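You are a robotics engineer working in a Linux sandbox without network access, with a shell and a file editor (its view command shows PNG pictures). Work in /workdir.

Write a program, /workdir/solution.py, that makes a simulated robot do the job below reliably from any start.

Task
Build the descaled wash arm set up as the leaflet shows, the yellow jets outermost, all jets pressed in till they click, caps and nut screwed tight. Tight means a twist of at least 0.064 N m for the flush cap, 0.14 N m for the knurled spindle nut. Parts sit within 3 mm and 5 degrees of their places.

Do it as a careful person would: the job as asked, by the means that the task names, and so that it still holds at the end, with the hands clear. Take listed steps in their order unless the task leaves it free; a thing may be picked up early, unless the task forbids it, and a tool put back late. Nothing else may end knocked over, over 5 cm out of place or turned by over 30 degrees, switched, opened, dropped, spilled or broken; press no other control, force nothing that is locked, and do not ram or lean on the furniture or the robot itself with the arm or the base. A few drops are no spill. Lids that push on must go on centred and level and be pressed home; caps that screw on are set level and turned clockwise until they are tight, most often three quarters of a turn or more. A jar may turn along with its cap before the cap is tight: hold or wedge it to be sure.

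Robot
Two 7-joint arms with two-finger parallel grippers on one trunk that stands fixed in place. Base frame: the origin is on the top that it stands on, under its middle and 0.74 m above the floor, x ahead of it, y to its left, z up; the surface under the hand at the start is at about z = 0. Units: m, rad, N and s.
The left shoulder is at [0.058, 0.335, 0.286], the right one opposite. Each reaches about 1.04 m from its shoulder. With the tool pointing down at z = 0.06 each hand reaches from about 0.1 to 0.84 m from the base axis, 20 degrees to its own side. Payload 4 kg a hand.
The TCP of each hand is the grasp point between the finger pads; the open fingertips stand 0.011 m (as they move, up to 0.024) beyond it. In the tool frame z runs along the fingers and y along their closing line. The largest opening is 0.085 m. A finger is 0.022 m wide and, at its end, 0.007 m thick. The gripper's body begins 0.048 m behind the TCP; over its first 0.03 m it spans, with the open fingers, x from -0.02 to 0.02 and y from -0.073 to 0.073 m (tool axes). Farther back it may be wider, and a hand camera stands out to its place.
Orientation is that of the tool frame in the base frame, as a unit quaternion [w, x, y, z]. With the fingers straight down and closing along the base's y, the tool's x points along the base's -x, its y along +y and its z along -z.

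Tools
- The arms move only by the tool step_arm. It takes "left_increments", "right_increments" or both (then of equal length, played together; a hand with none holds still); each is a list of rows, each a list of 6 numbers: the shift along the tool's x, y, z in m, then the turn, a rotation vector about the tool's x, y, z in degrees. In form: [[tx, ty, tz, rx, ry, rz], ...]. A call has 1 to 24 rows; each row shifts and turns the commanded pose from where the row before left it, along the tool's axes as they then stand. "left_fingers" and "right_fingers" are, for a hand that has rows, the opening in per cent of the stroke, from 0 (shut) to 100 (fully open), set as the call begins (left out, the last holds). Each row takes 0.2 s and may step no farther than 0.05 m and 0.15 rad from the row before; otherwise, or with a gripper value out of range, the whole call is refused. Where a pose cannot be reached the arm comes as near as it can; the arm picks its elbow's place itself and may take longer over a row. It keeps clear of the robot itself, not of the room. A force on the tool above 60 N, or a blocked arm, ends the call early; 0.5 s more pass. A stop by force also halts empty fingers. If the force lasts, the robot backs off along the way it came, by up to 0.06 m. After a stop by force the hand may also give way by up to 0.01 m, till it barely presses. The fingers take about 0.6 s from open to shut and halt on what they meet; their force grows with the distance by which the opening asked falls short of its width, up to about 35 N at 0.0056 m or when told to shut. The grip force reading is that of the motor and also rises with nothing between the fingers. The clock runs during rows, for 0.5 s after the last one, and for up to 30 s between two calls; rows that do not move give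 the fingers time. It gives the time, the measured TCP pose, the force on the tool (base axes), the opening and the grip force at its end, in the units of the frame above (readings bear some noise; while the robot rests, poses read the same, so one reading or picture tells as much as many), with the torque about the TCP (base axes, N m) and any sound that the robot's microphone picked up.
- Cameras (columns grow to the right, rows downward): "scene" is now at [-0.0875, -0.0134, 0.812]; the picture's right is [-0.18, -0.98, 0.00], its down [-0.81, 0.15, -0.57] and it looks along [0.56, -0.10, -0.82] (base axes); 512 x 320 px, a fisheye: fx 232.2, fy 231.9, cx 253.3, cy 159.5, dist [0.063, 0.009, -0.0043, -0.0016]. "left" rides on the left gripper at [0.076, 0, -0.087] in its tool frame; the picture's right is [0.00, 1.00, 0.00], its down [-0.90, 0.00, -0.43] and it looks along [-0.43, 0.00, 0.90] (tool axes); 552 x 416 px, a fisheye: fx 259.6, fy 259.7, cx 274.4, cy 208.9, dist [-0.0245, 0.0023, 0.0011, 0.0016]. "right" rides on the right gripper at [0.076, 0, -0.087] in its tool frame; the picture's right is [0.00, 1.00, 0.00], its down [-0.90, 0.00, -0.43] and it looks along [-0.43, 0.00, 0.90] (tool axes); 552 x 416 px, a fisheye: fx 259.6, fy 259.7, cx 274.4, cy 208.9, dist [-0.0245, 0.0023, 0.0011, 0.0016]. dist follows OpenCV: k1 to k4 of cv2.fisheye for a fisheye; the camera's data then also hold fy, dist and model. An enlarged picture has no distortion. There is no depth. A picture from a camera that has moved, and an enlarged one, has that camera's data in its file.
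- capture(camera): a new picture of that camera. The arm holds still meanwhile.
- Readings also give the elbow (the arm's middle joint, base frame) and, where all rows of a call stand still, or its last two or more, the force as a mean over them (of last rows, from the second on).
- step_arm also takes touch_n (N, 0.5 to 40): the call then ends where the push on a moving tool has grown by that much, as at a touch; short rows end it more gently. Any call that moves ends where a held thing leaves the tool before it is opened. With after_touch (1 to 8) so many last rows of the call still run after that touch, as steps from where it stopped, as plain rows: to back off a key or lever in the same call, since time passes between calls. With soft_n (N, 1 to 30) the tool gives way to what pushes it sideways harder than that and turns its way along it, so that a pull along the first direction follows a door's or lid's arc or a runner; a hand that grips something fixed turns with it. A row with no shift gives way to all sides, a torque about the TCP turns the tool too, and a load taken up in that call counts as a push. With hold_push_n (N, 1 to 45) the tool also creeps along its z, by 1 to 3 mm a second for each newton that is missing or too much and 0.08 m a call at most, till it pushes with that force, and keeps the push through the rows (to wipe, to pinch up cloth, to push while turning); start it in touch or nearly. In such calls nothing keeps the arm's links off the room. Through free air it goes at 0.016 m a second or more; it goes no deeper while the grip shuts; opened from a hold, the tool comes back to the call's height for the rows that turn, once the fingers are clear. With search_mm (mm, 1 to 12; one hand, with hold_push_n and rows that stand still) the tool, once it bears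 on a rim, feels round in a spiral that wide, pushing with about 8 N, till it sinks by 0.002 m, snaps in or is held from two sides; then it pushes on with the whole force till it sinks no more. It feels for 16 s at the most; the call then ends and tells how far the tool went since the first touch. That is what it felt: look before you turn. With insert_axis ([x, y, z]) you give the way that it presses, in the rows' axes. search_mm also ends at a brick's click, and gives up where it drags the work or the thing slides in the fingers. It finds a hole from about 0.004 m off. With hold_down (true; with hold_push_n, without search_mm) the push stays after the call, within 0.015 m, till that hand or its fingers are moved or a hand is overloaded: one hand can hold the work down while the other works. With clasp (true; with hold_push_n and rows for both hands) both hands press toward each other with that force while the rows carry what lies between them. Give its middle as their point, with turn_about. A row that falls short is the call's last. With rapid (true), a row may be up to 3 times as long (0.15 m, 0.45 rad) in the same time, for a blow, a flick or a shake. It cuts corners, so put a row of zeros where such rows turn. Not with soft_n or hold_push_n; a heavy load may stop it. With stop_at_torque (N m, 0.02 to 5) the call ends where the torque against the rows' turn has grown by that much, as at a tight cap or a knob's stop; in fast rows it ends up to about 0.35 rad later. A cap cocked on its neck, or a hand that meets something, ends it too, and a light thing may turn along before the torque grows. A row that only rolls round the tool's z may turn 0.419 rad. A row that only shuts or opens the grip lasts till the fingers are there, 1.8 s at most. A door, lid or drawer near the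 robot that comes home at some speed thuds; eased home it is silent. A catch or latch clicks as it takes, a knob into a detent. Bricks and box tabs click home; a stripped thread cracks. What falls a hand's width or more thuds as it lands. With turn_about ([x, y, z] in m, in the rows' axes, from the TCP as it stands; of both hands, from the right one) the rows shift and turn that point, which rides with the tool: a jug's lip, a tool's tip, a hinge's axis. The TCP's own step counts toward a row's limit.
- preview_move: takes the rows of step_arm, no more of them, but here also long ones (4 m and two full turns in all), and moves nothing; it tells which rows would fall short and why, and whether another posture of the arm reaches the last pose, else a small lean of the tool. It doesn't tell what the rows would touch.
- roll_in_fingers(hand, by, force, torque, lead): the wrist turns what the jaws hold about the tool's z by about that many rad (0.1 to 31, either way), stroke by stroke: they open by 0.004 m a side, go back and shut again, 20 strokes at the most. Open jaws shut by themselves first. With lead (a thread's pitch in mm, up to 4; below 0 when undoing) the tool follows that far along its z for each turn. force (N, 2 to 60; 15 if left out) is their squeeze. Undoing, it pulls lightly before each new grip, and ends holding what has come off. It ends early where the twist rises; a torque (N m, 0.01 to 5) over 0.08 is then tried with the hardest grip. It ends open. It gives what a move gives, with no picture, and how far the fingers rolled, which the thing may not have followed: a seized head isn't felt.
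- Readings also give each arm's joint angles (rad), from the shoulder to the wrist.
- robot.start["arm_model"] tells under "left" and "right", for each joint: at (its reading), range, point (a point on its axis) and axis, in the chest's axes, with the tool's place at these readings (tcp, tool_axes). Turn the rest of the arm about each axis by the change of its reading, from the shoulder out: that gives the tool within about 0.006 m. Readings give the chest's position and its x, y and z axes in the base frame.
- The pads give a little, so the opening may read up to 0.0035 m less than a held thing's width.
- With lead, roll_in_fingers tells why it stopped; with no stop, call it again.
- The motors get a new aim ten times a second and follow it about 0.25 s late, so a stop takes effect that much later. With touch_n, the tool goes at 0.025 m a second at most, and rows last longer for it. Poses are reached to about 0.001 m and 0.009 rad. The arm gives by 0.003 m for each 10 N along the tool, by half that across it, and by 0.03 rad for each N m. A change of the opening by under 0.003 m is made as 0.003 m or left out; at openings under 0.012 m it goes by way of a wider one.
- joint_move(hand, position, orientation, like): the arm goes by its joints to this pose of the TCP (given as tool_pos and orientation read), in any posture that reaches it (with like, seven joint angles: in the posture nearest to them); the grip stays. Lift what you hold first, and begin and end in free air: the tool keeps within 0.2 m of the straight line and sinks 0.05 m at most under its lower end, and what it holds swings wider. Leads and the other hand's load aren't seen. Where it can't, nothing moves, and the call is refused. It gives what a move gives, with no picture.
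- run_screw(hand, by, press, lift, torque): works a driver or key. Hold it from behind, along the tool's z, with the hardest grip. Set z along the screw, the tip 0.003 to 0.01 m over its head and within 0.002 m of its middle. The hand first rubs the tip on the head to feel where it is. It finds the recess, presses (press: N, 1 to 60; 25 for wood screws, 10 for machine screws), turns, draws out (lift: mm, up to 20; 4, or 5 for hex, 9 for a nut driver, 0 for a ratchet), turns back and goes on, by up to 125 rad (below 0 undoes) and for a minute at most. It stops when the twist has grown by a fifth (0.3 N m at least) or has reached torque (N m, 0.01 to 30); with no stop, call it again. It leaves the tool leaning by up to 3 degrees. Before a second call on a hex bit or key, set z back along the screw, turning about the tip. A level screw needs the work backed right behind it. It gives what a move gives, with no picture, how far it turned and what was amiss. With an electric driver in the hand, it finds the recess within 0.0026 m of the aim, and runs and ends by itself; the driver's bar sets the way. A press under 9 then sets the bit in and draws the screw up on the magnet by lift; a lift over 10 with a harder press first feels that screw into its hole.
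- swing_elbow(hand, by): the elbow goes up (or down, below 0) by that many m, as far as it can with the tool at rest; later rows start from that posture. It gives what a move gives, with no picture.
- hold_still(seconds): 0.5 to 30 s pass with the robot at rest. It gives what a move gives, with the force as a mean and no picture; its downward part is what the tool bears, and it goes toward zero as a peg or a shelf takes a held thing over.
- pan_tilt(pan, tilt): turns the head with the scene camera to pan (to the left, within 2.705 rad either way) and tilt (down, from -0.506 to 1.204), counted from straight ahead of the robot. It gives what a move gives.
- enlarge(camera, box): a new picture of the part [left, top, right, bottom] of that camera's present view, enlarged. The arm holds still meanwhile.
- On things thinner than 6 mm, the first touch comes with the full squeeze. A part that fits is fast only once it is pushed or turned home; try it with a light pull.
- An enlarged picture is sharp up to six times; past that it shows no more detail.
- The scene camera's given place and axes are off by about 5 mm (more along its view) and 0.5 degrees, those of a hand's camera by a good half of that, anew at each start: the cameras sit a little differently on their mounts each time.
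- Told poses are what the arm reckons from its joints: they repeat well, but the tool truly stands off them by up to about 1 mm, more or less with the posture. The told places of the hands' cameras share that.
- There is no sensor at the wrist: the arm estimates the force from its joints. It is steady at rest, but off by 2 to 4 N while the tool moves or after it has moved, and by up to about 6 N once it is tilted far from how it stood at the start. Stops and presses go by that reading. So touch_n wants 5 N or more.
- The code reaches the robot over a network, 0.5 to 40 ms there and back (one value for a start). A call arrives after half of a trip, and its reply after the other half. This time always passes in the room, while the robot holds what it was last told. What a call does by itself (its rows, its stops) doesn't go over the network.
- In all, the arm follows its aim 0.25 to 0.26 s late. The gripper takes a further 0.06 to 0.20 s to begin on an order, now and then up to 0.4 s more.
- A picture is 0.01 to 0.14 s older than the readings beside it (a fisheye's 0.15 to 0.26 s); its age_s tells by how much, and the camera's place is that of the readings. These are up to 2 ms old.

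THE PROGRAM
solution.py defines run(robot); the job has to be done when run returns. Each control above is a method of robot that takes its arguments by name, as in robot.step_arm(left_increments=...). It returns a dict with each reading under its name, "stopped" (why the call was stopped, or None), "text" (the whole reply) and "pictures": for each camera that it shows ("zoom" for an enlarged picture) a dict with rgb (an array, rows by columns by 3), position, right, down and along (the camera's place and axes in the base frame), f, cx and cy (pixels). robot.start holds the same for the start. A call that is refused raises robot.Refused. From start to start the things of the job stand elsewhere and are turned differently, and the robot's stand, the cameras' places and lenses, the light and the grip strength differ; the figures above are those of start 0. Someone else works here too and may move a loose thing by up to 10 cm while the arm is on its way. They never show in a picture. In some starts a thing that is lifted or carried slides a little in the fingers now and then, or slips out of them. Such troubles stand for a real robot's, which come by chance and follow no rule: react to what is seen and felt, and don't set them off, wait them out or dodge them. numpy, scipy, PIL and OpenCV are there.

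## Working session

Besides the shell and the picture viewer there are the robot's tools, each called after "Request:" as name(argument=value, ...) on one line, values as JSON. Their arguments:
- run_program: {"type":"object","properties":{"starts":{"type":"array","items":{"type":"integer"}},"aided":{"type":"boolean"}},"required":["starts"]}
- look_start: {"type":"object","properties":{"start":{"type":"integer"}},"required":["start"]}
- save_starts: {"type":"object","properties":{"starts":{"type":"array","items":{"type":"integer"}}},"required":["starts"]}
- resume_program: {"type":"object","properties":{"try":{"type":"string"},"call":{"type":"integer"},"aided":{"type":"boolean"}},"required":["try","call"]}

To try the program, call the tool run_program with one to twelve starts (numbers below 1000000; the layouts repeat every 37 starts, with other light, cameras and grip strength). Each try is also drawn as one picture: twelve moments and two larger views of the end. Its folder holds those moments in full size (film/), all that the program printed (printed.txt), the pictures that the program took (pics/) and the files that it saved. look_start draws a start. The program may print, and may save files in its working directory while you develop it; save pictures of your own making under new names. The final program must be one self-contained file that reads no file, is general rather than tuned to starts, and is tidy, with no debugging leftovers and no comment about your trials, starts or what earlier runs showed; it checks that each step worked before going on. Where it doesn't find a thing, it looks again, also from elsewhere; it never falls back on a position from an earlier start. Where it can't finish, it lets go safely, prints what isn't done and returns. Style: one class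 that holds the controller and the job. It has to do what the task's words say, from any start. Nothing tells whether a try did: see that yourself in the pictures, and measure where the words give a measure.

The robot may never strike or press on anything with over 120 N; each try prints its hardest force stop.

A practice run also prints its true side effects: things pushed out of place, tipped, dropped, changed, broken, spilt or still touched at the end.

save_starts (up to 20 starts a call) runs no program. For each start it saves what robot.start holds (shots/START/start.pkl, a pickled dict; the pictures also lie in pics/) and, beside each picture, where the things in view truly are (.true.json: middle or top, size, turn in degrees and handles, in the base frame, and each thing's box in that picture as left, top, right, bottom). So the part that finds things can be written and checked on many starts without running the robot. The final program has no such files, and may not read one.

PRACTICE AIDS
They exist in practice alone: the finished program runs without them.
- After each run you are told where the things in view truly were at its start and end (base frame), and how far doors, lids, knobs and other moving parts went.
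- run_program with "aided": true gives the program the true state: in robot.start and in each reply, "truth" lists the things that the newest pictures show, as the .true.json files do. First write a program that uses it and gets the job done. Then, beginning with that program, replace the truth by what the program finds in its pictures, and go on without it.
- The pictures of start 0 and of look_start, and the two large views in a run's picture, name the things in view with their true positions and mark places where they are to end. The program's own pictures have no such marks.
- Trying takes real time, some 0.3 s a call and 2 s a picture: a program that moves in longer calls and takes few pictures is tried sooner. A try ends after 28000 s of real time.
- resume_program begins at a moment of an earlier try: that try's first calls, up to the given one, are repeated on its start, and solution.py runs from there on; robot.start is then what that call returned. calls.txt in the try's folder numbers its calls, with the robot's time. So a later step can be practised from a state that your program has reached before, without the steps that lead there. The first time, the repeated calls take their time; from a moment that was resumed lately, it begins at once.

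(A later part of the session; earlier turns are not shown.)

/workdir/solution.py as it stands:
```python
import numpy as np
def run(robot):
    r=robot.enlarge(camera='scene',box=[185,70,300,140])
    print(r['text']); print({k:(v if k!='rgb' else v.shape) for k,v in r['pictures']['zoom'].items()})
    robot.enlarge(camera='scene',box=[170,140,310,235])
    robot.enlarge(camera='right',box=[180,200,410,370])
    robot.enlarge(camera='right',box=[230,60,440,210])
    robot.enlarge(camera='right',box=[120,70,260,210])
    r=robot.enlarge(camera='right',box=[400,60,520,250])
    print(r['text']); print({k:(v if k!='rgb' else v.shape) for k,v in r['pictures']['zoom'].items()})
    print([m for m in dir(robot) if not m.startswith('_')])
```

Request:
run_program(starts=[0])

```text
start 0: the program ran to its end; ended at 0 s after 6 calls; force stops 0; side effects: none; picture: runs/003_start0/film.png
truly, at the start (base frame, m): wide wash arm middle [0.373, -0.03, 0.029], turned -93.0 degrees; thin rinse arm middle [0.443, -0.034, 0.026], turned -93.0 degrees; thrust washer middle [0.531, 0.34, 0.004], turned -180.0 degrees; thrust washer middle [0.171, 0.4, 0.004], turned 118.0 degrees; hub bush middle [0.406, 0.424, 0.014], turned 34.0 degrees; hub bush middle [0.238, 0.294, 0.022], turned 85.0 degrees; hub spacer middle [0.567, 0.177, 0.012], turned 72.0 degrees; drive jet middle [0.163, -0.09, 0.01], turned -24.0 degrees; wash jet middle [0.259, -0.137, 0.02], turned 116.0 degrees; wash jet middle [0.453, -0.434, 0.01], turned 115.0 degrees; wash jet middle [0.254, -0.205, 0.02], turned -86.0 degrees; wash jet middle [0.251, -0.057, 0.02], turned 156.0 degrees; drive jet middle [0.39, -0.314, 0.018], turned -131.0 degrees; flush cap middle [0.403, -0.429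, 0.009], turned 18.0 degrees; flush cap middle [0.315, -0.443, 0.009], turned 100.0 degrees; knurled spindle nut middle [0.1, 0.07, 0.011], turned 51.0 degrees
truly, at the end (base frame, m): wide wash arm middle [0.373, -0.03, 0.029], turned -93.0 degrees; thin rinse arm middle [0.443, -0.034, 0.026], turned -93.0 degrees; thrust washer middle [0.531, 0.34, 0.004], turned -180.0 degrees; thrust washer middle [0.171, 0.4, 0.004], turned 118.0 degrees; hub bush middle [0.406, 0.424, 0.014], turned 34.0 degrees; hub bush middle [0.238, 0.294, 0.022], turned 85.0 degrees; hub spacer middle [0.567, 0.177, 0.012], turned 72.0 degrees; drive jet middle [0.163, -0.09, 0.01], turned -24.0 degrees; wash jet middle [0.259, -0.137, 0.02], turned 116.0 degrees; wash jet middle [0.453, -0.434, 0.01], turned 115.0 degrees; wash jet middle [0.254, -0.205, 0.02], turned -86.0 degrees; wash jet middle [0.251, -0.057, 0.02], turned 156.0 degrees; drive jet middle [0.39, -0.314, 0.018], turned -131.0 degrees; flush cap middle [0.403, -0.429, 0.009], turned 18.0 degrees; flush cap middle [0.315, -0.443, 0.009], turned 100.0 degrees; knurled spindle nut middle [0.1, 0.07, 0.011], turned 51.0 degrees
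4.19 times; it has an f, cx and cy of its own
{'position': array([-0.0875, -0.0134,  0.812 ]), 'right': array([-0.1815, -0.9834,  0.    ]), 'down': array([-0.8092,  0.1494, -0.5682]), 'along': array([ 0.5588, -0.1032, -0.8229]), 'f': 973.1, 'cx': 305.7, 'cy': 497.3, 'age_s': 0.165, 'rgb': (512, 512, 3)}
0.89 times; it has an f, cx and cy of its own
{'position': array([ 0.2613, -0.1654,  0.5191]), 'right': array([-0.003,  1.   , -0.001]), 'down': array([0.903 , 0.0032, 0.4297]), 'along': array([ 4.297e-01,  4.000e-04, -9.030e-01]), 'f': 231.1, 'cx': 56.3, 'cy': 495.3, 'age_s': 0.163, 'rgb': (552, 552, 3)}
['Refused', 'start']
```

```bash
cd /workdir; ls -R runs/003_start0 | head -60; cat runs/003_start0/calls.txt
```

```text
runs/003_start0:
calls.txt
film
film.png
pics
printed.txt
solution.py

runs/003_start0/film:
00_0s.png
01_0s.png
02_0s.png
03_0s.png
04_0s.png
05_0s.png
06_0s.png
07_0s.png
08_0s.png
09_0s.png
10_0s.png
11_0s.png

runs/003_start0/pics:
000_left.json
000_left.png
000_right.json
000_right.png
000_scene.json
000_scene.png
001_zoom.json
001_zoom.png
002_zoom.json
002_zoom.png
003_zoom.json
003_zoom.png
004_zoom.json
004_zoom.png
005_zoom.json
005_zoom.png
006_zoom.json
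006_zoom.png
1 0.0 s enlarge
2 0.1 s enlarge
3 0.1 s enlarge
4 0.1 s enlarge
5 0.1 s enlarge
6 0.1 s enlarge
```

View /workdir/runs/003_start0/pics/001_zoom.png

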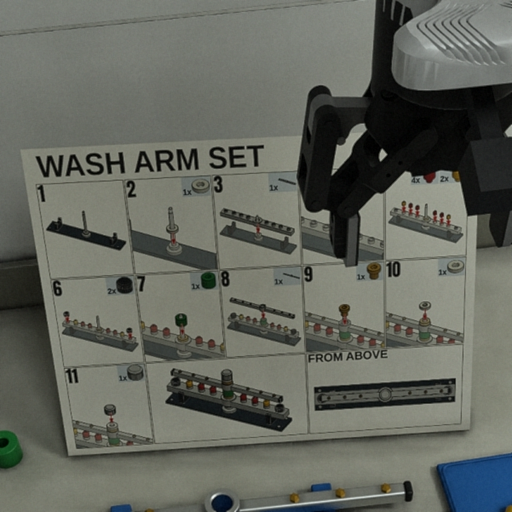

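View /workdir/runs/003_start0/pics/002_zoom.png

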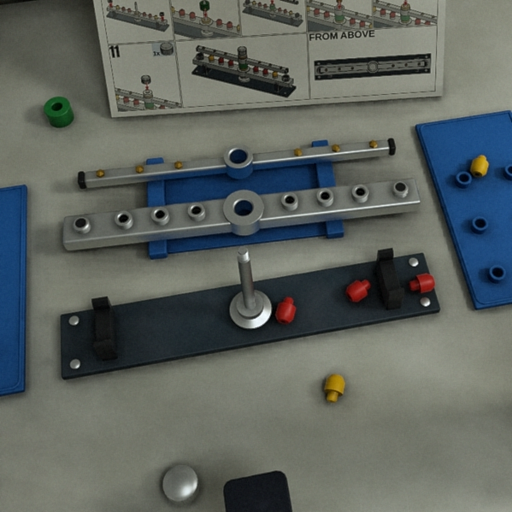

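View /workdir/runs/003_start0/pics/004_zoom.png

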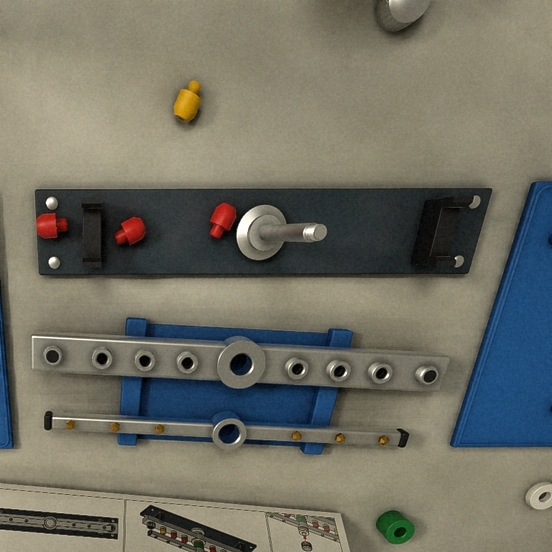

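View /workdir/runs/003_start0/film.png

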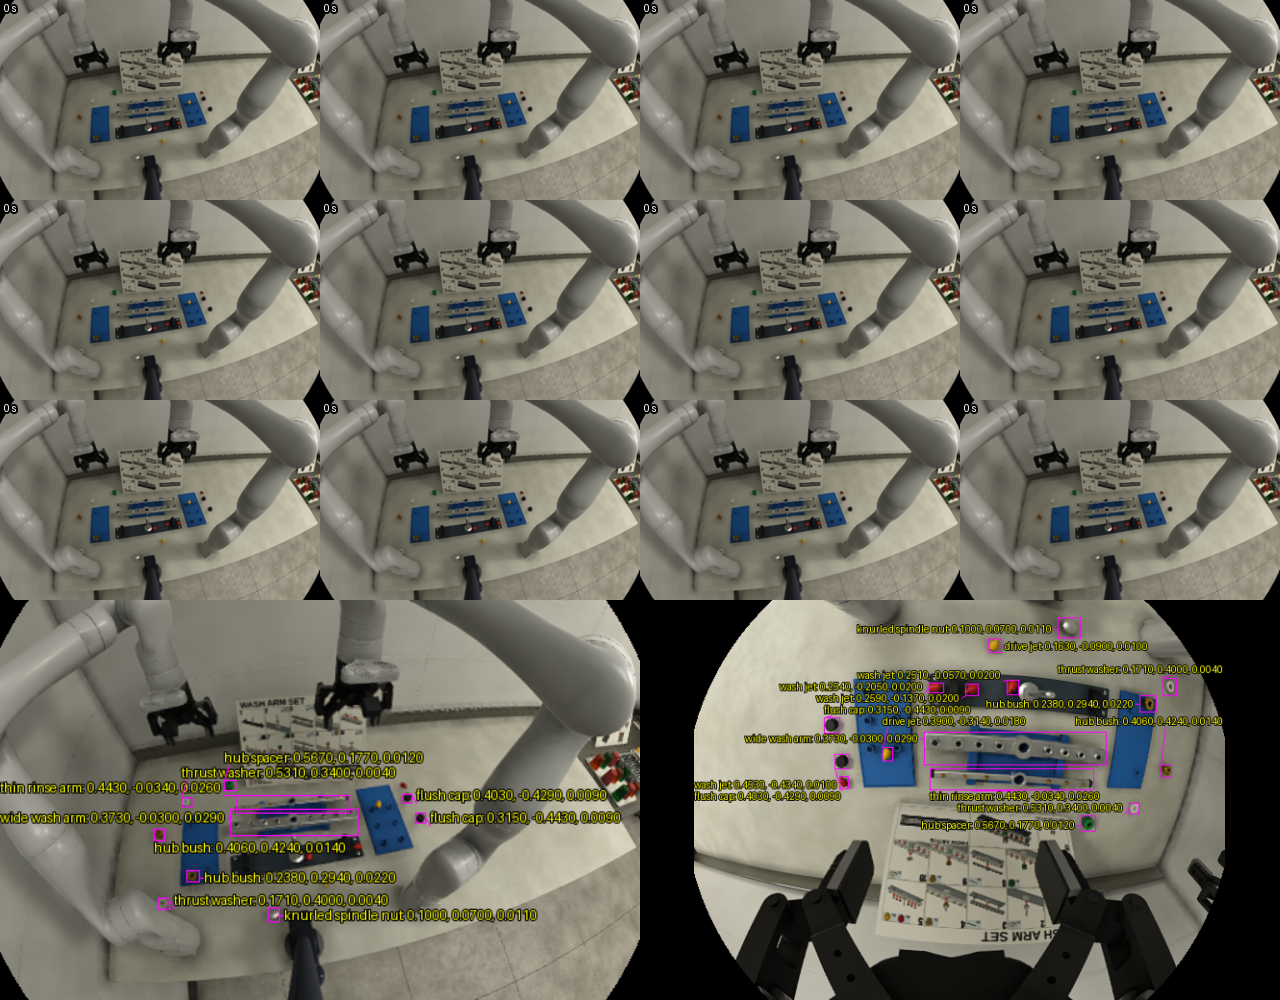

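```bash
mkdir -p /workdir/dev; cd /workdir; cat > dev/base.py <<'EOF'
import math, pickle
import numpy as np
import cv2
from scipy.spatial.transform import Rotation as Rot

def unit(v):
    v=np.asarray(v,float); return v/np.linalg.norm(v)
def down(yaw=0.0, tilt=0.0):
    """yaw about base z; tilt about tool y"""
    R0=np.array([[-1,0,0],[0,1,0],[0,0,-1.]])
    return Rot.from_euler('z',yaw).as_matrix()@R0@Rot.from_euler('y',tilt).as_matrix()
class B:
    def __init__(s,robot):
        s.robot=robot; s.r=robot.start; s.n=0
    def pose(s,h):
        q=s.r[h+'_orientation']
        return np.array(s.r[h+'_tool_pos']),Rot.from_quat([q[1],q[2],q[3],q[0]]).as_matrix()
    def rows(s,p0,R0,p1,R1,step=0.045,ang=0.14):
        rv=Rot.from_matrix(R0.T@R1).as_rotvec()
        n=max(1,int(math.ceil(max(np.linalg.norm(p1-p0)/step,np.linalg.norm(rv)/ang))))
        out=[];R=R0
        for i in range(n):
            out.append([float(x) for x in list(R.T@((p1-p0)/n))+list(np.degrees(rv/n))])
            R=R@Rot.from_rotvec(rv/n).as_matrix()
        return out
    def call(s,name,**kw):
        r=getattr(s.robot,name)(**kw)
        if 'left_tool_pos' in r: s.r=r
        return r
    def move(s,h,p,R=None,step=0.045,ang=0.14,fingers=None,**kw):
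        p0,R0=s.pose(h)
        if R is None: R=R0
        rows=s.rows(p0,R0,np.array(p,float),R,step,ang)
        if fingers is not None: kw[h+'_fingers']=fingers
        for i in range(0,len(rows),24):
            r=s.call('step_arm',**{h+'_increments':rows[i:i+24]},**kw)
            if r['stopped']: print('STOP',r['stopped']); break
        return r
    def cam_at(s,h,c,R):
        return s.move(h,np.array(c)-R@np.array([0.076,0,-0.087]),R)
EOF
cat > dev/e1.py <<'EOF'
def run(robot):
    b=B(robot)
    r=b.move('left',[0.35,0.35,0.38],down())
    print(r['text']); print(r.keys(), r['pictures'].keys() if r.get('pictures') else None)
    # camera looks at leaflet
    R=down(0,math.radians(-25))
    print(R)
    r=b.cam_at('right',[0.40,-0.04,0.36],R)
    print(r['text'])
    r=robot.capture(camera='right')
    print(r['text']); print(r.keys())
    R=down(math.pi,math.radians(75))
    print(robot.preview_move(right_increments=[[0,0,0,0,0,170]])['text'])
EOF
cat dev/base.py dev/e1.py > solution.py
```

```text
(no output)
```

Request:
run_program(starts=[0])

```text
start 0: the program ran to its end; ended at 5 s after 4 calls; force stops 0; side effects: none; picture: runs/004_start0/film.png
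truly, at the start (base frame, m): wide wash arm middle [0.373, -0.03, 0.029], turned -93.0 degrees; thin rinse arm middle [0.443, -0.034, 0.026], turned -93.0 degrees; thrust washer middle [0.531, 0.34, 0.004], turned -180.0 degrees; thrust washer middle [0.171, 0.4, 0.004], turned 118.0 degrees; hub bush middle [0.406, 0.424, 0.014], turned 34.0 degrees; hub bush middle [0.238, 0.294, 0.022], turned 85.0 degrees; hub spacer middle [0.567, 0.177, 0.012], turned 72.0 degrees; drive jet middle [0.163, -0.09, 0.01], turned -24.0 degrees; wash jet middle [0.259, -0.137, 0.02], turned 116.0 degrees; wash jet middle [0.453, -0.434, 0.01], turned 115.0 degrees; wash jet middle [0.254, -0.205, 0.02], turned -86.0 degrees; wash jet middle [0.251, -0.057, 0.02], turned 156.0 degrees; drive jet middle [0.39, -0.314, 0.018], turned -131.0 degrees; flush cap middle [0.403, -0.429, 0.009], turned 18.0 degrees; flush cap middle [0.315, -0.443, 0.009], turned 100.0 degrees; knurled spindle nut middle [0.1, 0.07, 0.011], turned 51.0 degrees
truly, at the end (base frame, m): wide wash arm middle [0.373, -0.03, 0.029], turned -93.0 degrees; thin rinse arm middle [0.443, -0.034, 0.026], turned -93.0 degrees; thrust washer middle [0.531, 0.34, 0.004], turned -180.0 degrees; thrust washer middle [0.171, 0.4, 0.004], turned 118.0 degrees; hub bush middle [0.406, 0.424, 0.014], turned 34.0 degrees; hub bush middle [0.238, 0.294, 0.022], turned 85.0 degrees; hub spacer middle [0.567, 0.177, 0.012], turned 72.0 degrees; drive jet middle [0.163, -0.09, 0.01], turned -24.0 degrees; wash jet middle [0.259, -0.137, 0.02], turned 116.0 degrees; wash jet middle [0.453, -0.434, 0.01], turned 115.0 degrees; wash jet middle [0.254, -0.205, 0.02], turned -86.0 degrees; wash jet middle [0.251, -0.057, 0.02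], turned 156.0 degrees; drive jet middle [0.39, -0.314, 0.018], turned -131.0 degrees; flush cap middle [0.403, -0.429, 0.009], turned 18.0 degrees; flush cap middle [0.315, -0.443, 0.009], turned 100.0 degrees; knurled spindle nut middle [0.1, 0.07, 0.011], turned 51.0 degrees
clock: 2.2
left_tool_pos: [0.3499, 0.3503, 0.381]
left_orientation: [0.002, 0.0, 1.0, -0.002]
left_ft_force: [2.0, -0.5, 0.8]
left_moment: [0.01, -0.02, -0.11]
left_finger_gap: 0.0851
left_gripper_force: 0.2
left_joint angles: [-1.669, 0.201, -1.813, 1.653, 0.194, 1.534, 2.986]
left_elbow: [0.039, 0.4061, 0.699]
right_tool_pos: [0.3377, -0.1653, 0.4319]
right_orientation: [0.0, -0.001, 1.0, 0.001]
right_ft_force: [0.0, 0.1, 0.2]
right_moment: [0.0, 0.0, 0.0]
right_finger_gap: 0.0851
right_gripper_force: 0.1
right_joint angles: [0.34, 0.03, -0.197, 1.429, 0.005, 1.682, 2.608]
right_elbow: [0.0729, -0.3311, 0.706]
left joints allow a turn about the tool's z of: [1.047, -6.283]
chest position: [0.0, -0.0001, 0.2858]
chest axes: [[1.0, 0.0, 0.0], [0.0, 1.0, 0.0], [0.0, 0.0, 1.0]]
head pan, tilt: [-0.183, 0.967]
dict_keys(['stopped', 'text', 'clock', 'left_tool_pos', 'left_orientation', 'left_ft_force', 'left_moment', 'left_finger_gap', 'left_gripper_force', 'left_joint angles', 'left_elbow', 'right_tool_pos', 'right_orientation', 'right_ft_force', 'right_moment', 'right_finger_gap', 'right_gripper_force', 'right_joint angles', 'right_elbow', "left joints allow a turn about the tool's z of", 'chest position', 'chest axes', 'head pan, tilt', 'pictures']) None
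[[-0.90630779  0.          0.42261826]
 [ 0.          1.          0.        ]
 [-0.42261826  0.         -0.90630779]]
clock: 4.7
left_tool_pos: [0.3499, 0.3502, 0.3809]
left_orientation: [0.001, 0.0, 1.0, 0.0]
left_ft_force: [1.8, -0.8, 0.9]
left_moment: [0.05, 0.01, -0.11]
left_finger_gap: 0.0851
left_gripper_force: 0.0
left_joint angles: [-1.663, 0.197, -1.806, 1.651, 0.192, 1.536, 2.988]
left_elbow: [0.0401, 0.4051, 0.7]
right_tool_pos: [0.506, -0.0411, 0.3143]
right_orientation: [0.216, 0.0, 0.976, -0.001]
right_ft_force: [-1.2, 0.4, -1.2]
right_moment: [-0.08, -0.28, 0.07]
right_finger_gap: 0.0851
right_gripper_force: 0.1
right_joint angles: [0.565, 0.321, -0.239, 1.552, 0.452, 1.004, 2.166]
right_elbow: [0.1739, -0.2639, 0.6849]
right joints allow a turn about the tool's z of: [6.283, -1.047]
chest position: [0.0, -0.0001, 0.2858]
chest axes: [[1.0, 0.0, 0.0], [0.0, 1.0, 0.0], [0.0, 0.0, 1.0]]
head pan, tilt: [-0.183, 0.967]
taken
dict_keys(['stopped', 'text', 'taken', 'pictures'])
every row is in reach
```

```bash
cd /workdir; ls runs/004_start0/pics; python3 -c "
from PIL import Image
import glob
f=sorted(glob.glob('runs/004_start0/pics/*right.png'))[-1]
Image.open(f).rotate(180).resize((1104,832),Image.LANCZOS).save('/tmp/v.png')"
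```

```text
000_left.json
000_left.png
000_right.json
000_right.png
000_scene.json
000_scene.png
003_right.json
003_right.png
```

View /tmp/v.png

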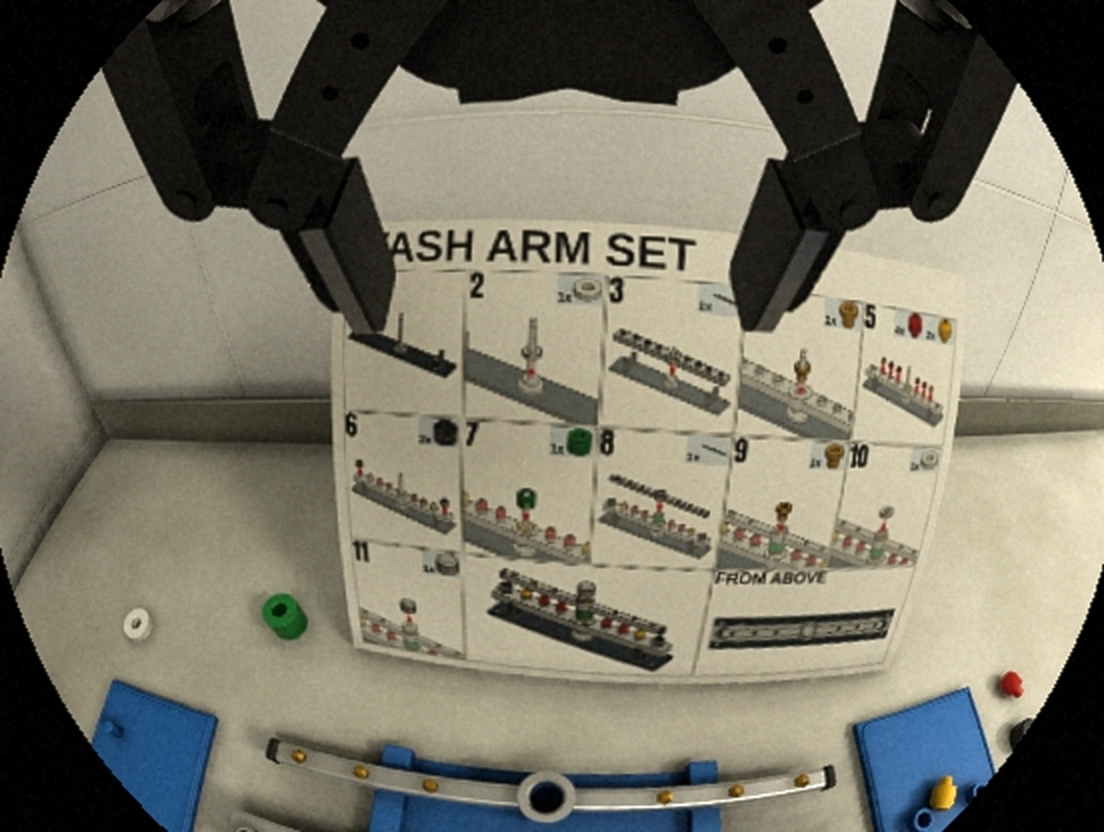

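```bash
cd /workdir; cat > dev/e1.py <<'EOF'
def run(robot):
    b=B(robot)
    r=b.move('left',[0.35,0.35,0.38],down())
    R=down(0,math.radians(-35))
    r=b.cam_at('right',[0.40,-0.04,0.36],R)
    robot.capture(camera='right')
    r=b.cam_at('right',[0.40,-0.04,0.36],down(0,math.radians(-25)))
    def z(X,Y,w=170):
        x=552-X/2;y=416-Y/2
        robot.enlarge(camera='right',box=[int(x-w/4),int(y-w/4),int(x+w/4),int(y+w/4)])
    for X,Y in [(400,350),(535,350),(670,355),(800,365),(905,375),(405,480),(530,490),(660,500),(785,505),(890,505),(410,600)]:
        z(X,Y)
    z(585,615,240); z(800,620,220)
EOF
cat dev/base.py dev/e1.py > solution.py
cat > dev/mont.py <<'EOF'
import sys,glob
from PIL import Image
def mont(files,out,cols=3,size=None,rot=False):
    ims=[Image.open(f).convert('RGB') for f in files]
    if rot: ims=[i.rotate(180) for i in ims]
    if size: ims=[i.resize((size,int(size*i.height/i.width)),Image.LANCZOS) for i in ims]
    w=max(i.width for i in ims);h=max(i.height for i in ims)
    rows=(len(ims)+cols-1)//cols
    M=Image.new('RGB',(w*cols,h*rows))
    for k,i in enumerate(ims): M.paste(i,((k%cols)*w,(k//cols)*h))
    M.save(out)
if __name__=='__main__':
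    import argparse
    a=argparse.ArgumentParser();a.add_argument('f',nargs='+');a.add_argument('-o',default='/tmp/v.png');a.add_argument('-c',type=int,default=3);a.add_argument('-s',type=int);a.add_argument('-r',action='store_true')
    a=a.parse_args();mont(a.f,a.o,a.c,a.s,a.r)
EOF
```

```text
(no output)
```

Request:
run_program(starts=[0])

```text
start 0: the program ran to its end; ended at 6 s after 17 calls; force stops 0; side effects: none; picture: runs/005_start0/film.png
truly, at the start (base frame, m): wide wash arm middle [0.373, -0.03, 0.029], turned -93.0 degrees; thin rinse arm middle [0.443, -0.034, 0.026], turned -93.0 degrees; thrust washer middle [0.531, 0.34, 0.004], turned -180.0 degrees; thrust washer middle [0.171, 0.4, 0.004], turned 118.0 degrees; hub bush middle [0.406, 0.424, 0.014], turned 34.0 degrees; hub bush middle [0.238, 0.294, 0.022], turned 85.0 degrees; hub spacer middle [0.567, 0.177, 0.012], turned 72.0 degrees; drive jet middle [0.163, -0.09, 0.01], turned -24.0 degrees; wash jet middle [0.259, -0.137, 0.02], turned 116.0 degrees; wash jet middle [0.453, -0.434, 0.01], turned 115.0 degrees; wash jet middle [0.254, -0.205, 0.02], turned -86.0 degrees; wash jet middle [0.251, -0.057, 0.02], turned 156.0 degrees; drive jet middle [0.39, -0.314, 0.018], turned -131.0 degrees; flush cap middle [0.403, -0.429, 0.009], turned 18.0 degrees; flush cap middle [0.315, -0.443, 0.009], turned 100.0 degrees; knurled spindle nut middle [0.1, 0.07, 0.011], turned 51.0 degrees
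truly, at the end (base frame, m): wide wash arm middle [0.373, -0.03, 0.029], turned -93.0 degrees; thin rinse arm middle [0.443, -0.034, 0.026], turned -93.0 degrees; thrust washer middle [0.531, 0.34, 0.004], turned -180.0 degrees; thrust washer middle [0.171, 0.4, 0.004], turned 118.0 degrees; hub bush middle [0.406, 0.424, 0.014], turned 34.0 degrees; hub bush middle [0.238, 0.294, 0.022], turned 85.0 degrees; hub spacer middle [0.567, 0.177, 0.012], turned 72.0 degrees; drive jet middle [0.163, -0.09, 0.01], turned -24.0 degrees; wash jet middle [0.259, -0.137, 0.02], turned 116.0 degrees; wash jet middle [0.453, -0.434, 0.01], turned 115.0 degrees; wash jet middle [0.254, -0.205, 0.02], turned -86.0 degrees; wash jet middle [0.251, -0.057, 0.02], turned 156.0 degrees; drive jet middle [0.39, -0.314, 0.018], turned -131.0 degrees; flush cap middle [0.403, -0.429, 0.009], turned 18.0 degrees; flush cap middle [0.315, -0.443, 0.009], turned 100.0 degrees; knurled spindle nut middle [0.1, 0.07, 0.011], turned 51.0 degrees
```

```bash
cd /workdir; d=$(ls -d runs/*|tail -1); f=($(ls $d/pics/*zoom.png)); python3 dev/mont.py ${f[@]:0:6} -r -o /tmp/v1.png;  python3 dev/mont.py ${f[@]:6:5} -r -o /tmp/v2.png; python3 dev/mont.py ${f[@]:11:2} -r -c 2 -s 800 -o /tmp/v3.png
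```

```text
(no output)
```

View /tmp/v1.png

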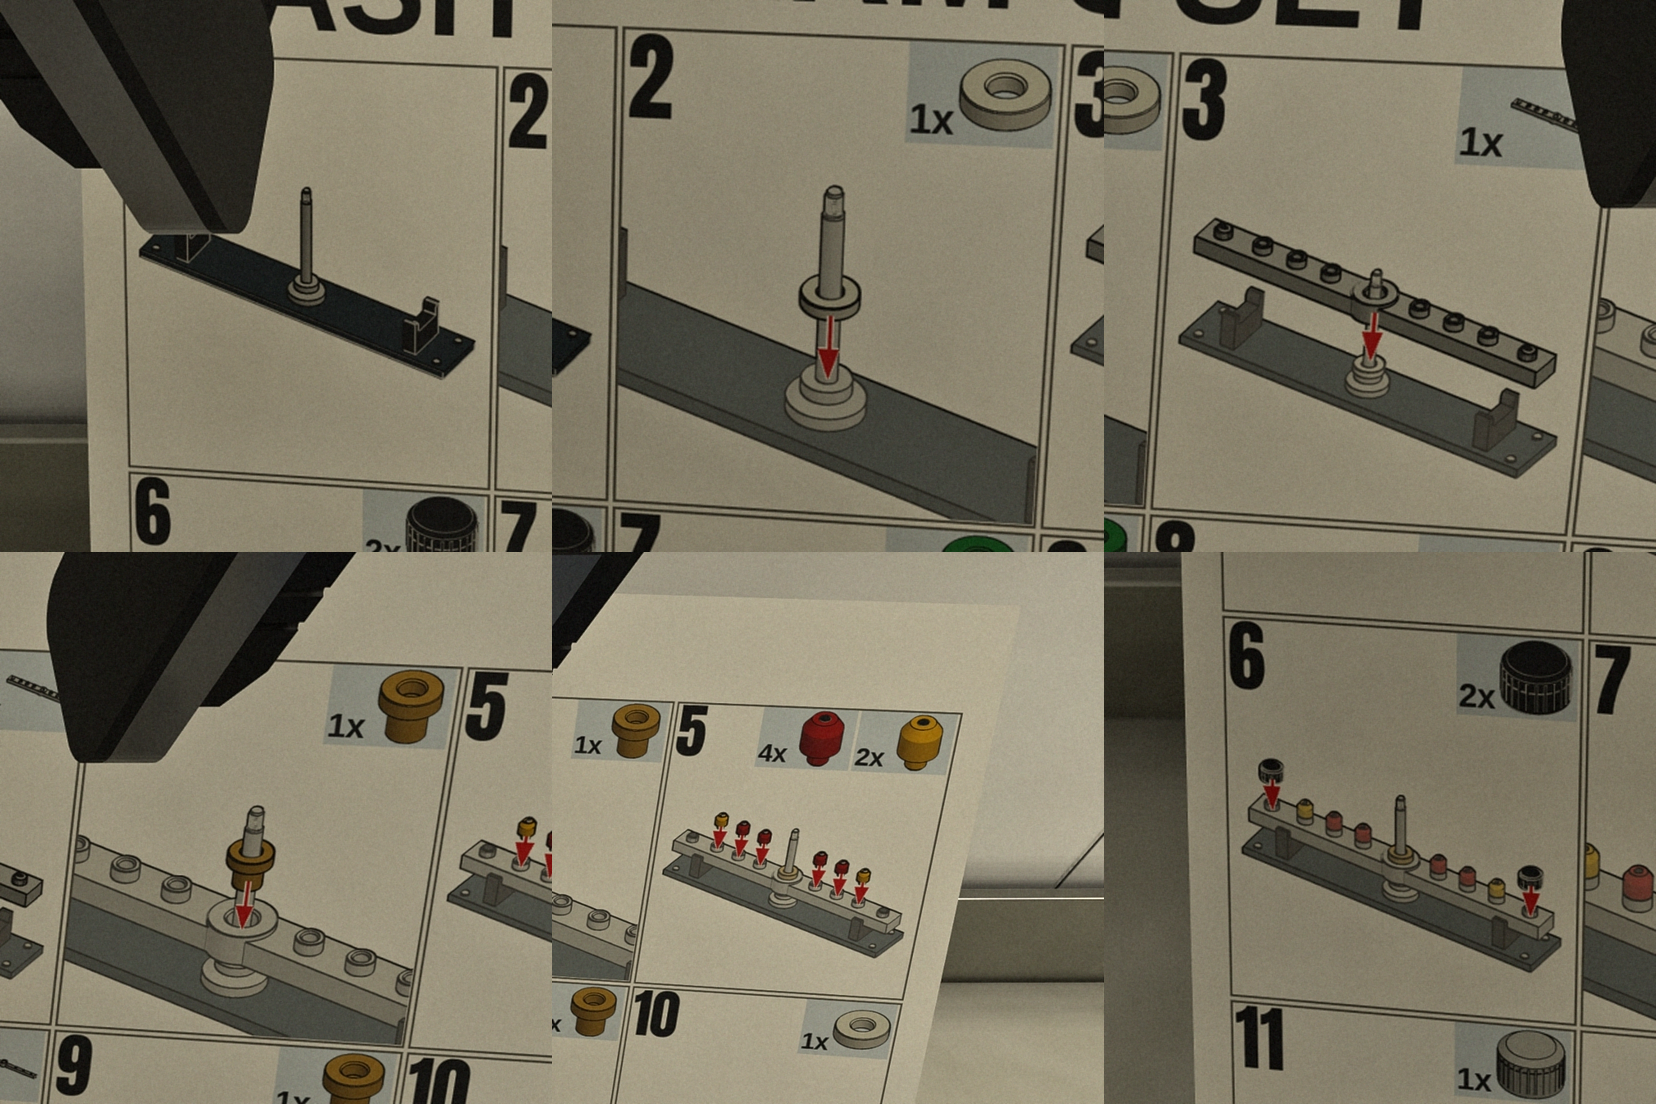

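View /tmp/v2.png

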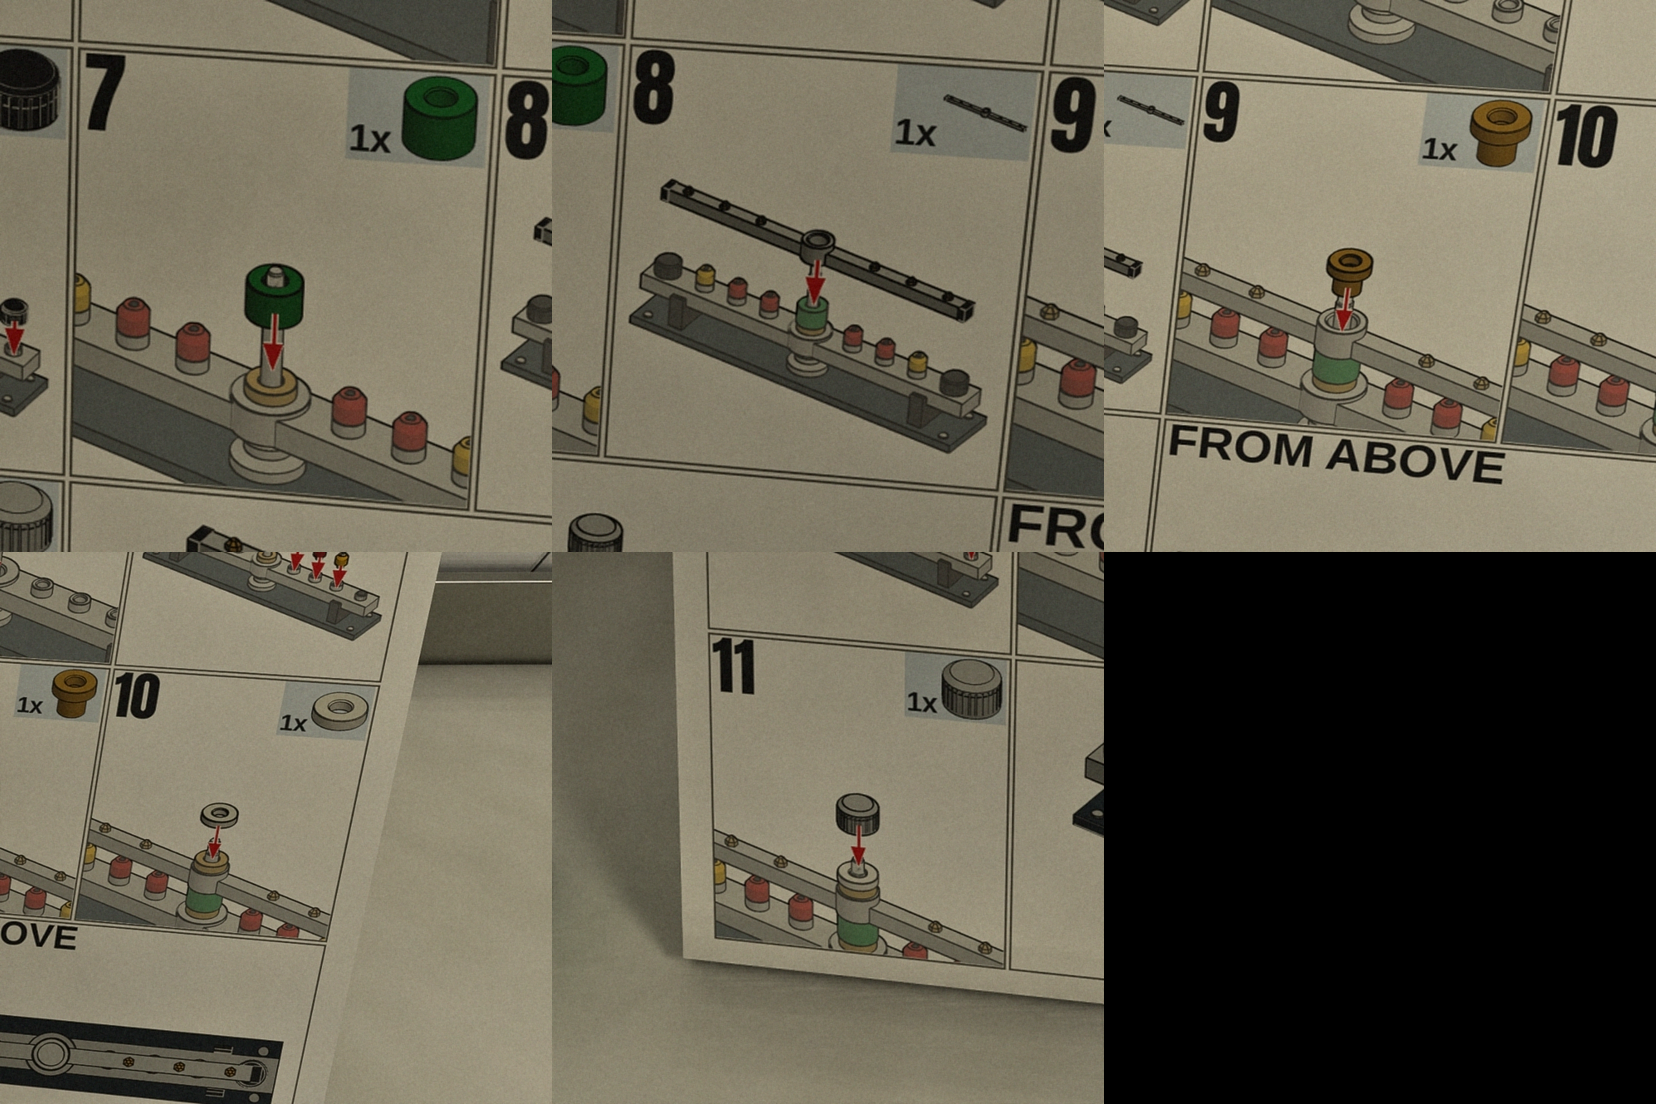

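View /tmp/v3.png

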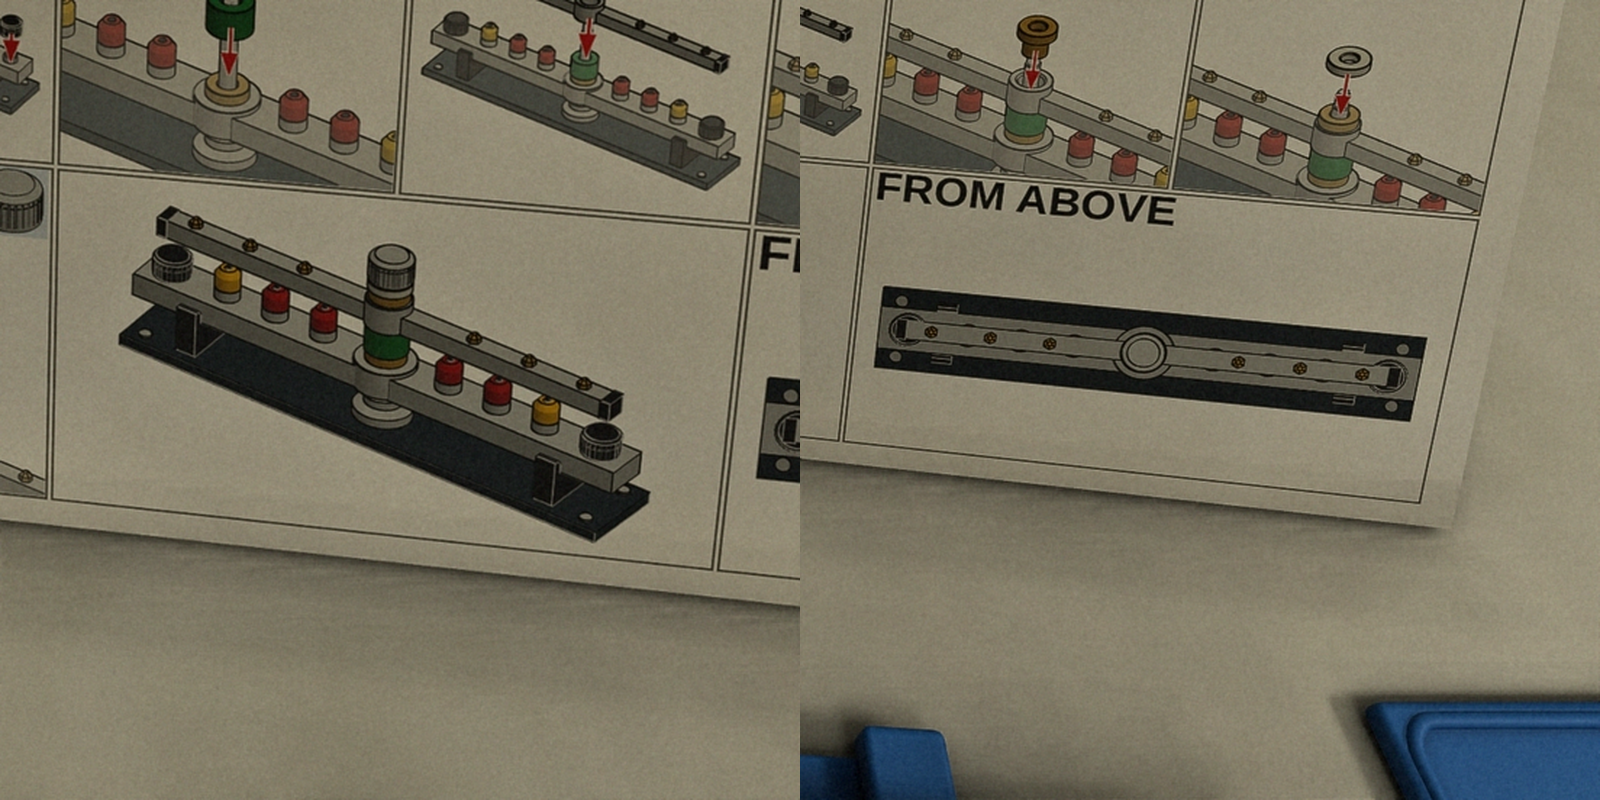

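```bash
cd /workdir; python3 - <<'EOF'
import pickle,sys
sys.path.insert(0,'dev')
from PIL import Image
from mont import mont
fs=[];fr=[]
for s in range(12):
    st=pickle.load(open(f'shots/{s}/start.pkl','rb'))
    for c,l in (('scene',fs),('right',fr)):
        Image.fromarray(st['pictures'][c]['rgb']).save(f'/tmp/s{s}{c}.png'); l.append(f'/tmp/s{s}{c}.png')
    print(s,st['left_tool_pos'],st['right_tool_pos'],st['head pan, tilt'],st['chest position'],[ (c,p['rgb'].shape,p['f'],p['cx'],p['cy'],p['dist'],list(map(float,p['position']))) for c,p in st['pictures'].items() if c!='left'])
mont(fs,'/tmp/v1.png',3)
mont(fr,'/tmp/v2.png',3,rot=True)
EOF
pip list 2>/dev/null | head -50
```

```text
0 [0.4229, 0.1812, 0.3792] [0.3377, -0.1654, 0.432] [-0.183, 0.967] [0.0, -0.0001, 0.2858] [('scene', (320, 512, 3), 232.2, 253.3, 159.5, array([ 0.063 ,  0.009 , -0.0043, -0.0016]), [-0.0875, -0.0134, 0.812]), ('right', (416, 552, 3), 259.6, 274.4, 208.9, array([-0.0245,  0.0023,  0.0011,  0.0016]), [0.2613, -0.1654, 0.5192])]
1 [0.4097, 0.3569, 0.3869] [0.3749, -0.0334, 0.3108] [-0.096, 1.075] [0.0001, 0.0001, 0.2858] [('scene', (320, 512, 3), 232.2, 253.3, 159.5, array([ 0.063 ,  0.009 , -0.0043, -0.0016]), [-0.0937, -0.0064, 0.8045]), ('right', (416, 552, 3), 259.6, 274.4, 208.9, array([-0.0245,  0.0023,  0.0011,  0.0016]), [0.2987, -0.0335, 0.3983])]
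2 [0.3551, 0.1225, 0.4277] [0.3209, -0.1958, 0.4267] [-0.03, 0.99] [0.0001, 0.0001, 0.2857] [('scene', (320, 512, 3), 232.2, 253.3, 159.5, array([ 0.063 ,  0.009 , -0.0043, -0.0016]), [-0.0878, -0.0021, 0.8104]), ('right', (416, 552, 3), 259.6, 274.4, 208.9, array([-0.0245,  0.0023,  0.0011,  0.0016]), [0.2445, -0.1956, 0.5136])]
3 [0.3822, 0.2554, 0.3762] [0.4539, -0.0741, 0.3682] [0.202, 1.201] [0.0001, -0.0001, 0.2858] [('scene', (320, 512, 3), 232.2, 253.3, 159.5, array([ 0.063 ,  0.009 , -0.0043, -0.0016]), [-0.1039, 0.0114, 0.7967]), ('right', (416, 552, 3), 259.6, 274.4, 208.9, array([-0.0245,  0.0023,  0.0011,  0.0016]), [0.3779, -0.074, 0.4551])]
4 [0.3207, 0.1967, 0.3854] [0.3643, -0.0933, 0.3452] [0.483, 1.054] [0.0002, 0.0001, 0.2858] [('scene', (320, 512, 3), 232.2, 253.3, 159.5, array([ 0.063 ,  0.009 , -0.0043, -0.0016]), [-0.0998, 0.0316, 0.8058]), ('right', (416, 552, 3), 259.6, 274.4, 208.9, array([-0.0245,  0.0023,  0.0011,  0.0016]), [0.2885, -0.0931, 0.4322])]
5 [0.3694, 0.0697, 0.3805] [0.478, -0.4522, 0.3544] [-0.346, 1.192] [-0.0001, -0.0, 0.2858] [('scene', (320, 512, 3), 232.2, 253.3, 159.5, array([ 0.063 ,  0.009 , -0.0043, -0.0016]), [-0.1057, -0.0196, 0.7971]), ('right', (416, 552, 3), 259.6, 274.4, 208.9, array([-0.0245,  0.0023,  0.0011,  0.0016]), [0.4011, -0.4519, 0.4418])]
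6 [0.3467, 0.3029, 0.4224] [0.3749, -0.0368, 0.3439] [0.546, 1.201] [0.0002, -0.0001, 0.2857] [('scene', (320, 512, 3), 232.2, 253.3, 159.5, array([ 0.063 ,  0.009 , -0.0043, -0.0016]), [-0.1112, 0.0297, 0.7966]), ('right', (416, 552, 3), 259.6, 274.4, 208.9, array([-0.0245,  0.0023,  0.0011,  0.0016]), [0.2986, -0.0374, 0.4313])]
7 [0.3679, 0.0789, 0.3565] [0.3242, -0.1901, 0.4409] [-0.374, 0.981] [0.0001, -0.0001, 0.2858] [('scene', (320, 512, 3), 232.2, 253.3, 159.5, array([ 0.063 ,  0.009 , -0.0043, -0.0016]), [-0.0922, -0.0266, 0.811]), ('right', (416, 552, 3), 259.6, 274.4, 208.9, array([-0.0245,  0.0023,  0.0011,  0.0016]), [0.2475, -0.1901, 0.5278])]
8 [0.3276, 0.1841, 0.3822] [0.3566, -0.1198, 0.4395] [0.23, 0.949] [-0.0001, 0.0, 0.2858] [('scene', (320, 512, 3), 232.2, 253.3, 159.5, array([ 0.063 ,  0.009 , -0.0043, -0.0016]), [-0.0872, 0.0171, 0.8132]), ('right', (416, 552, 3), 259.6, 274.4, 208.9, array([-0.0245,  0.0023,  0.0011,  0.0016]), [0.2798, -0.1199, 0.5265])]
9 [0.3165, 0.2036, 0.4339] [0.347, -0.1449, 0.402] [-0.426, 1.065] [0.0, -0.0, 0.2858] [('scene', (320, 512, 3), 232.2, 253.3, 159.5, array([ 0.063 ,  0.009 , -0.0043, -0.0016]), [-0.0988, -0.0278, 0.8051]), ('right', (416, 552, 3), 259.6, 274.4, 208.9, array([-0.0245,  0.0023,  0.0011,  0.0016]), [0.2707, -0.1447, 0.4893])]
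10 [0.3883, 0.5702, 0.3635] [0.4538, 0.0759, 0.3484] [0.183, 1.073] [0.0001, 0.0002, 0.2858] [('scene', (320, 512, 3), 232.2, 253.3, 159.5, array([ 0.063 ,  0.009 , -0.0043, -0.0016]), [-0.0945, 0.0122, 0.8045]), ('right', (416, 552, 3), 259.6, 274.4, 208.9, array([-0.0245,  0.0023,  0.0011,  0.0016]), [0.3771, 0.0763, 0.4357])]
11 [0.3444, 0.1518, 0.4376] [0.4336, -0.1544, 0.3571] [-0.251, 0.714] [0.0001, -0.0001, 0.2857] [('scene', (320, 512, 3), 232.2, 253.3, 159.5, array([ 0.063 ,  0.009 , -0.0043, -0.0016]), [-0.0756, -0.0217, 0.8324]), ('right', (416, 552, 3), 259.6, 274.4, 208.9, array([-0.0245,  0.0023,  0.0011,  0.0016]), [0.3574, -0.1546, 0.4441])]
```

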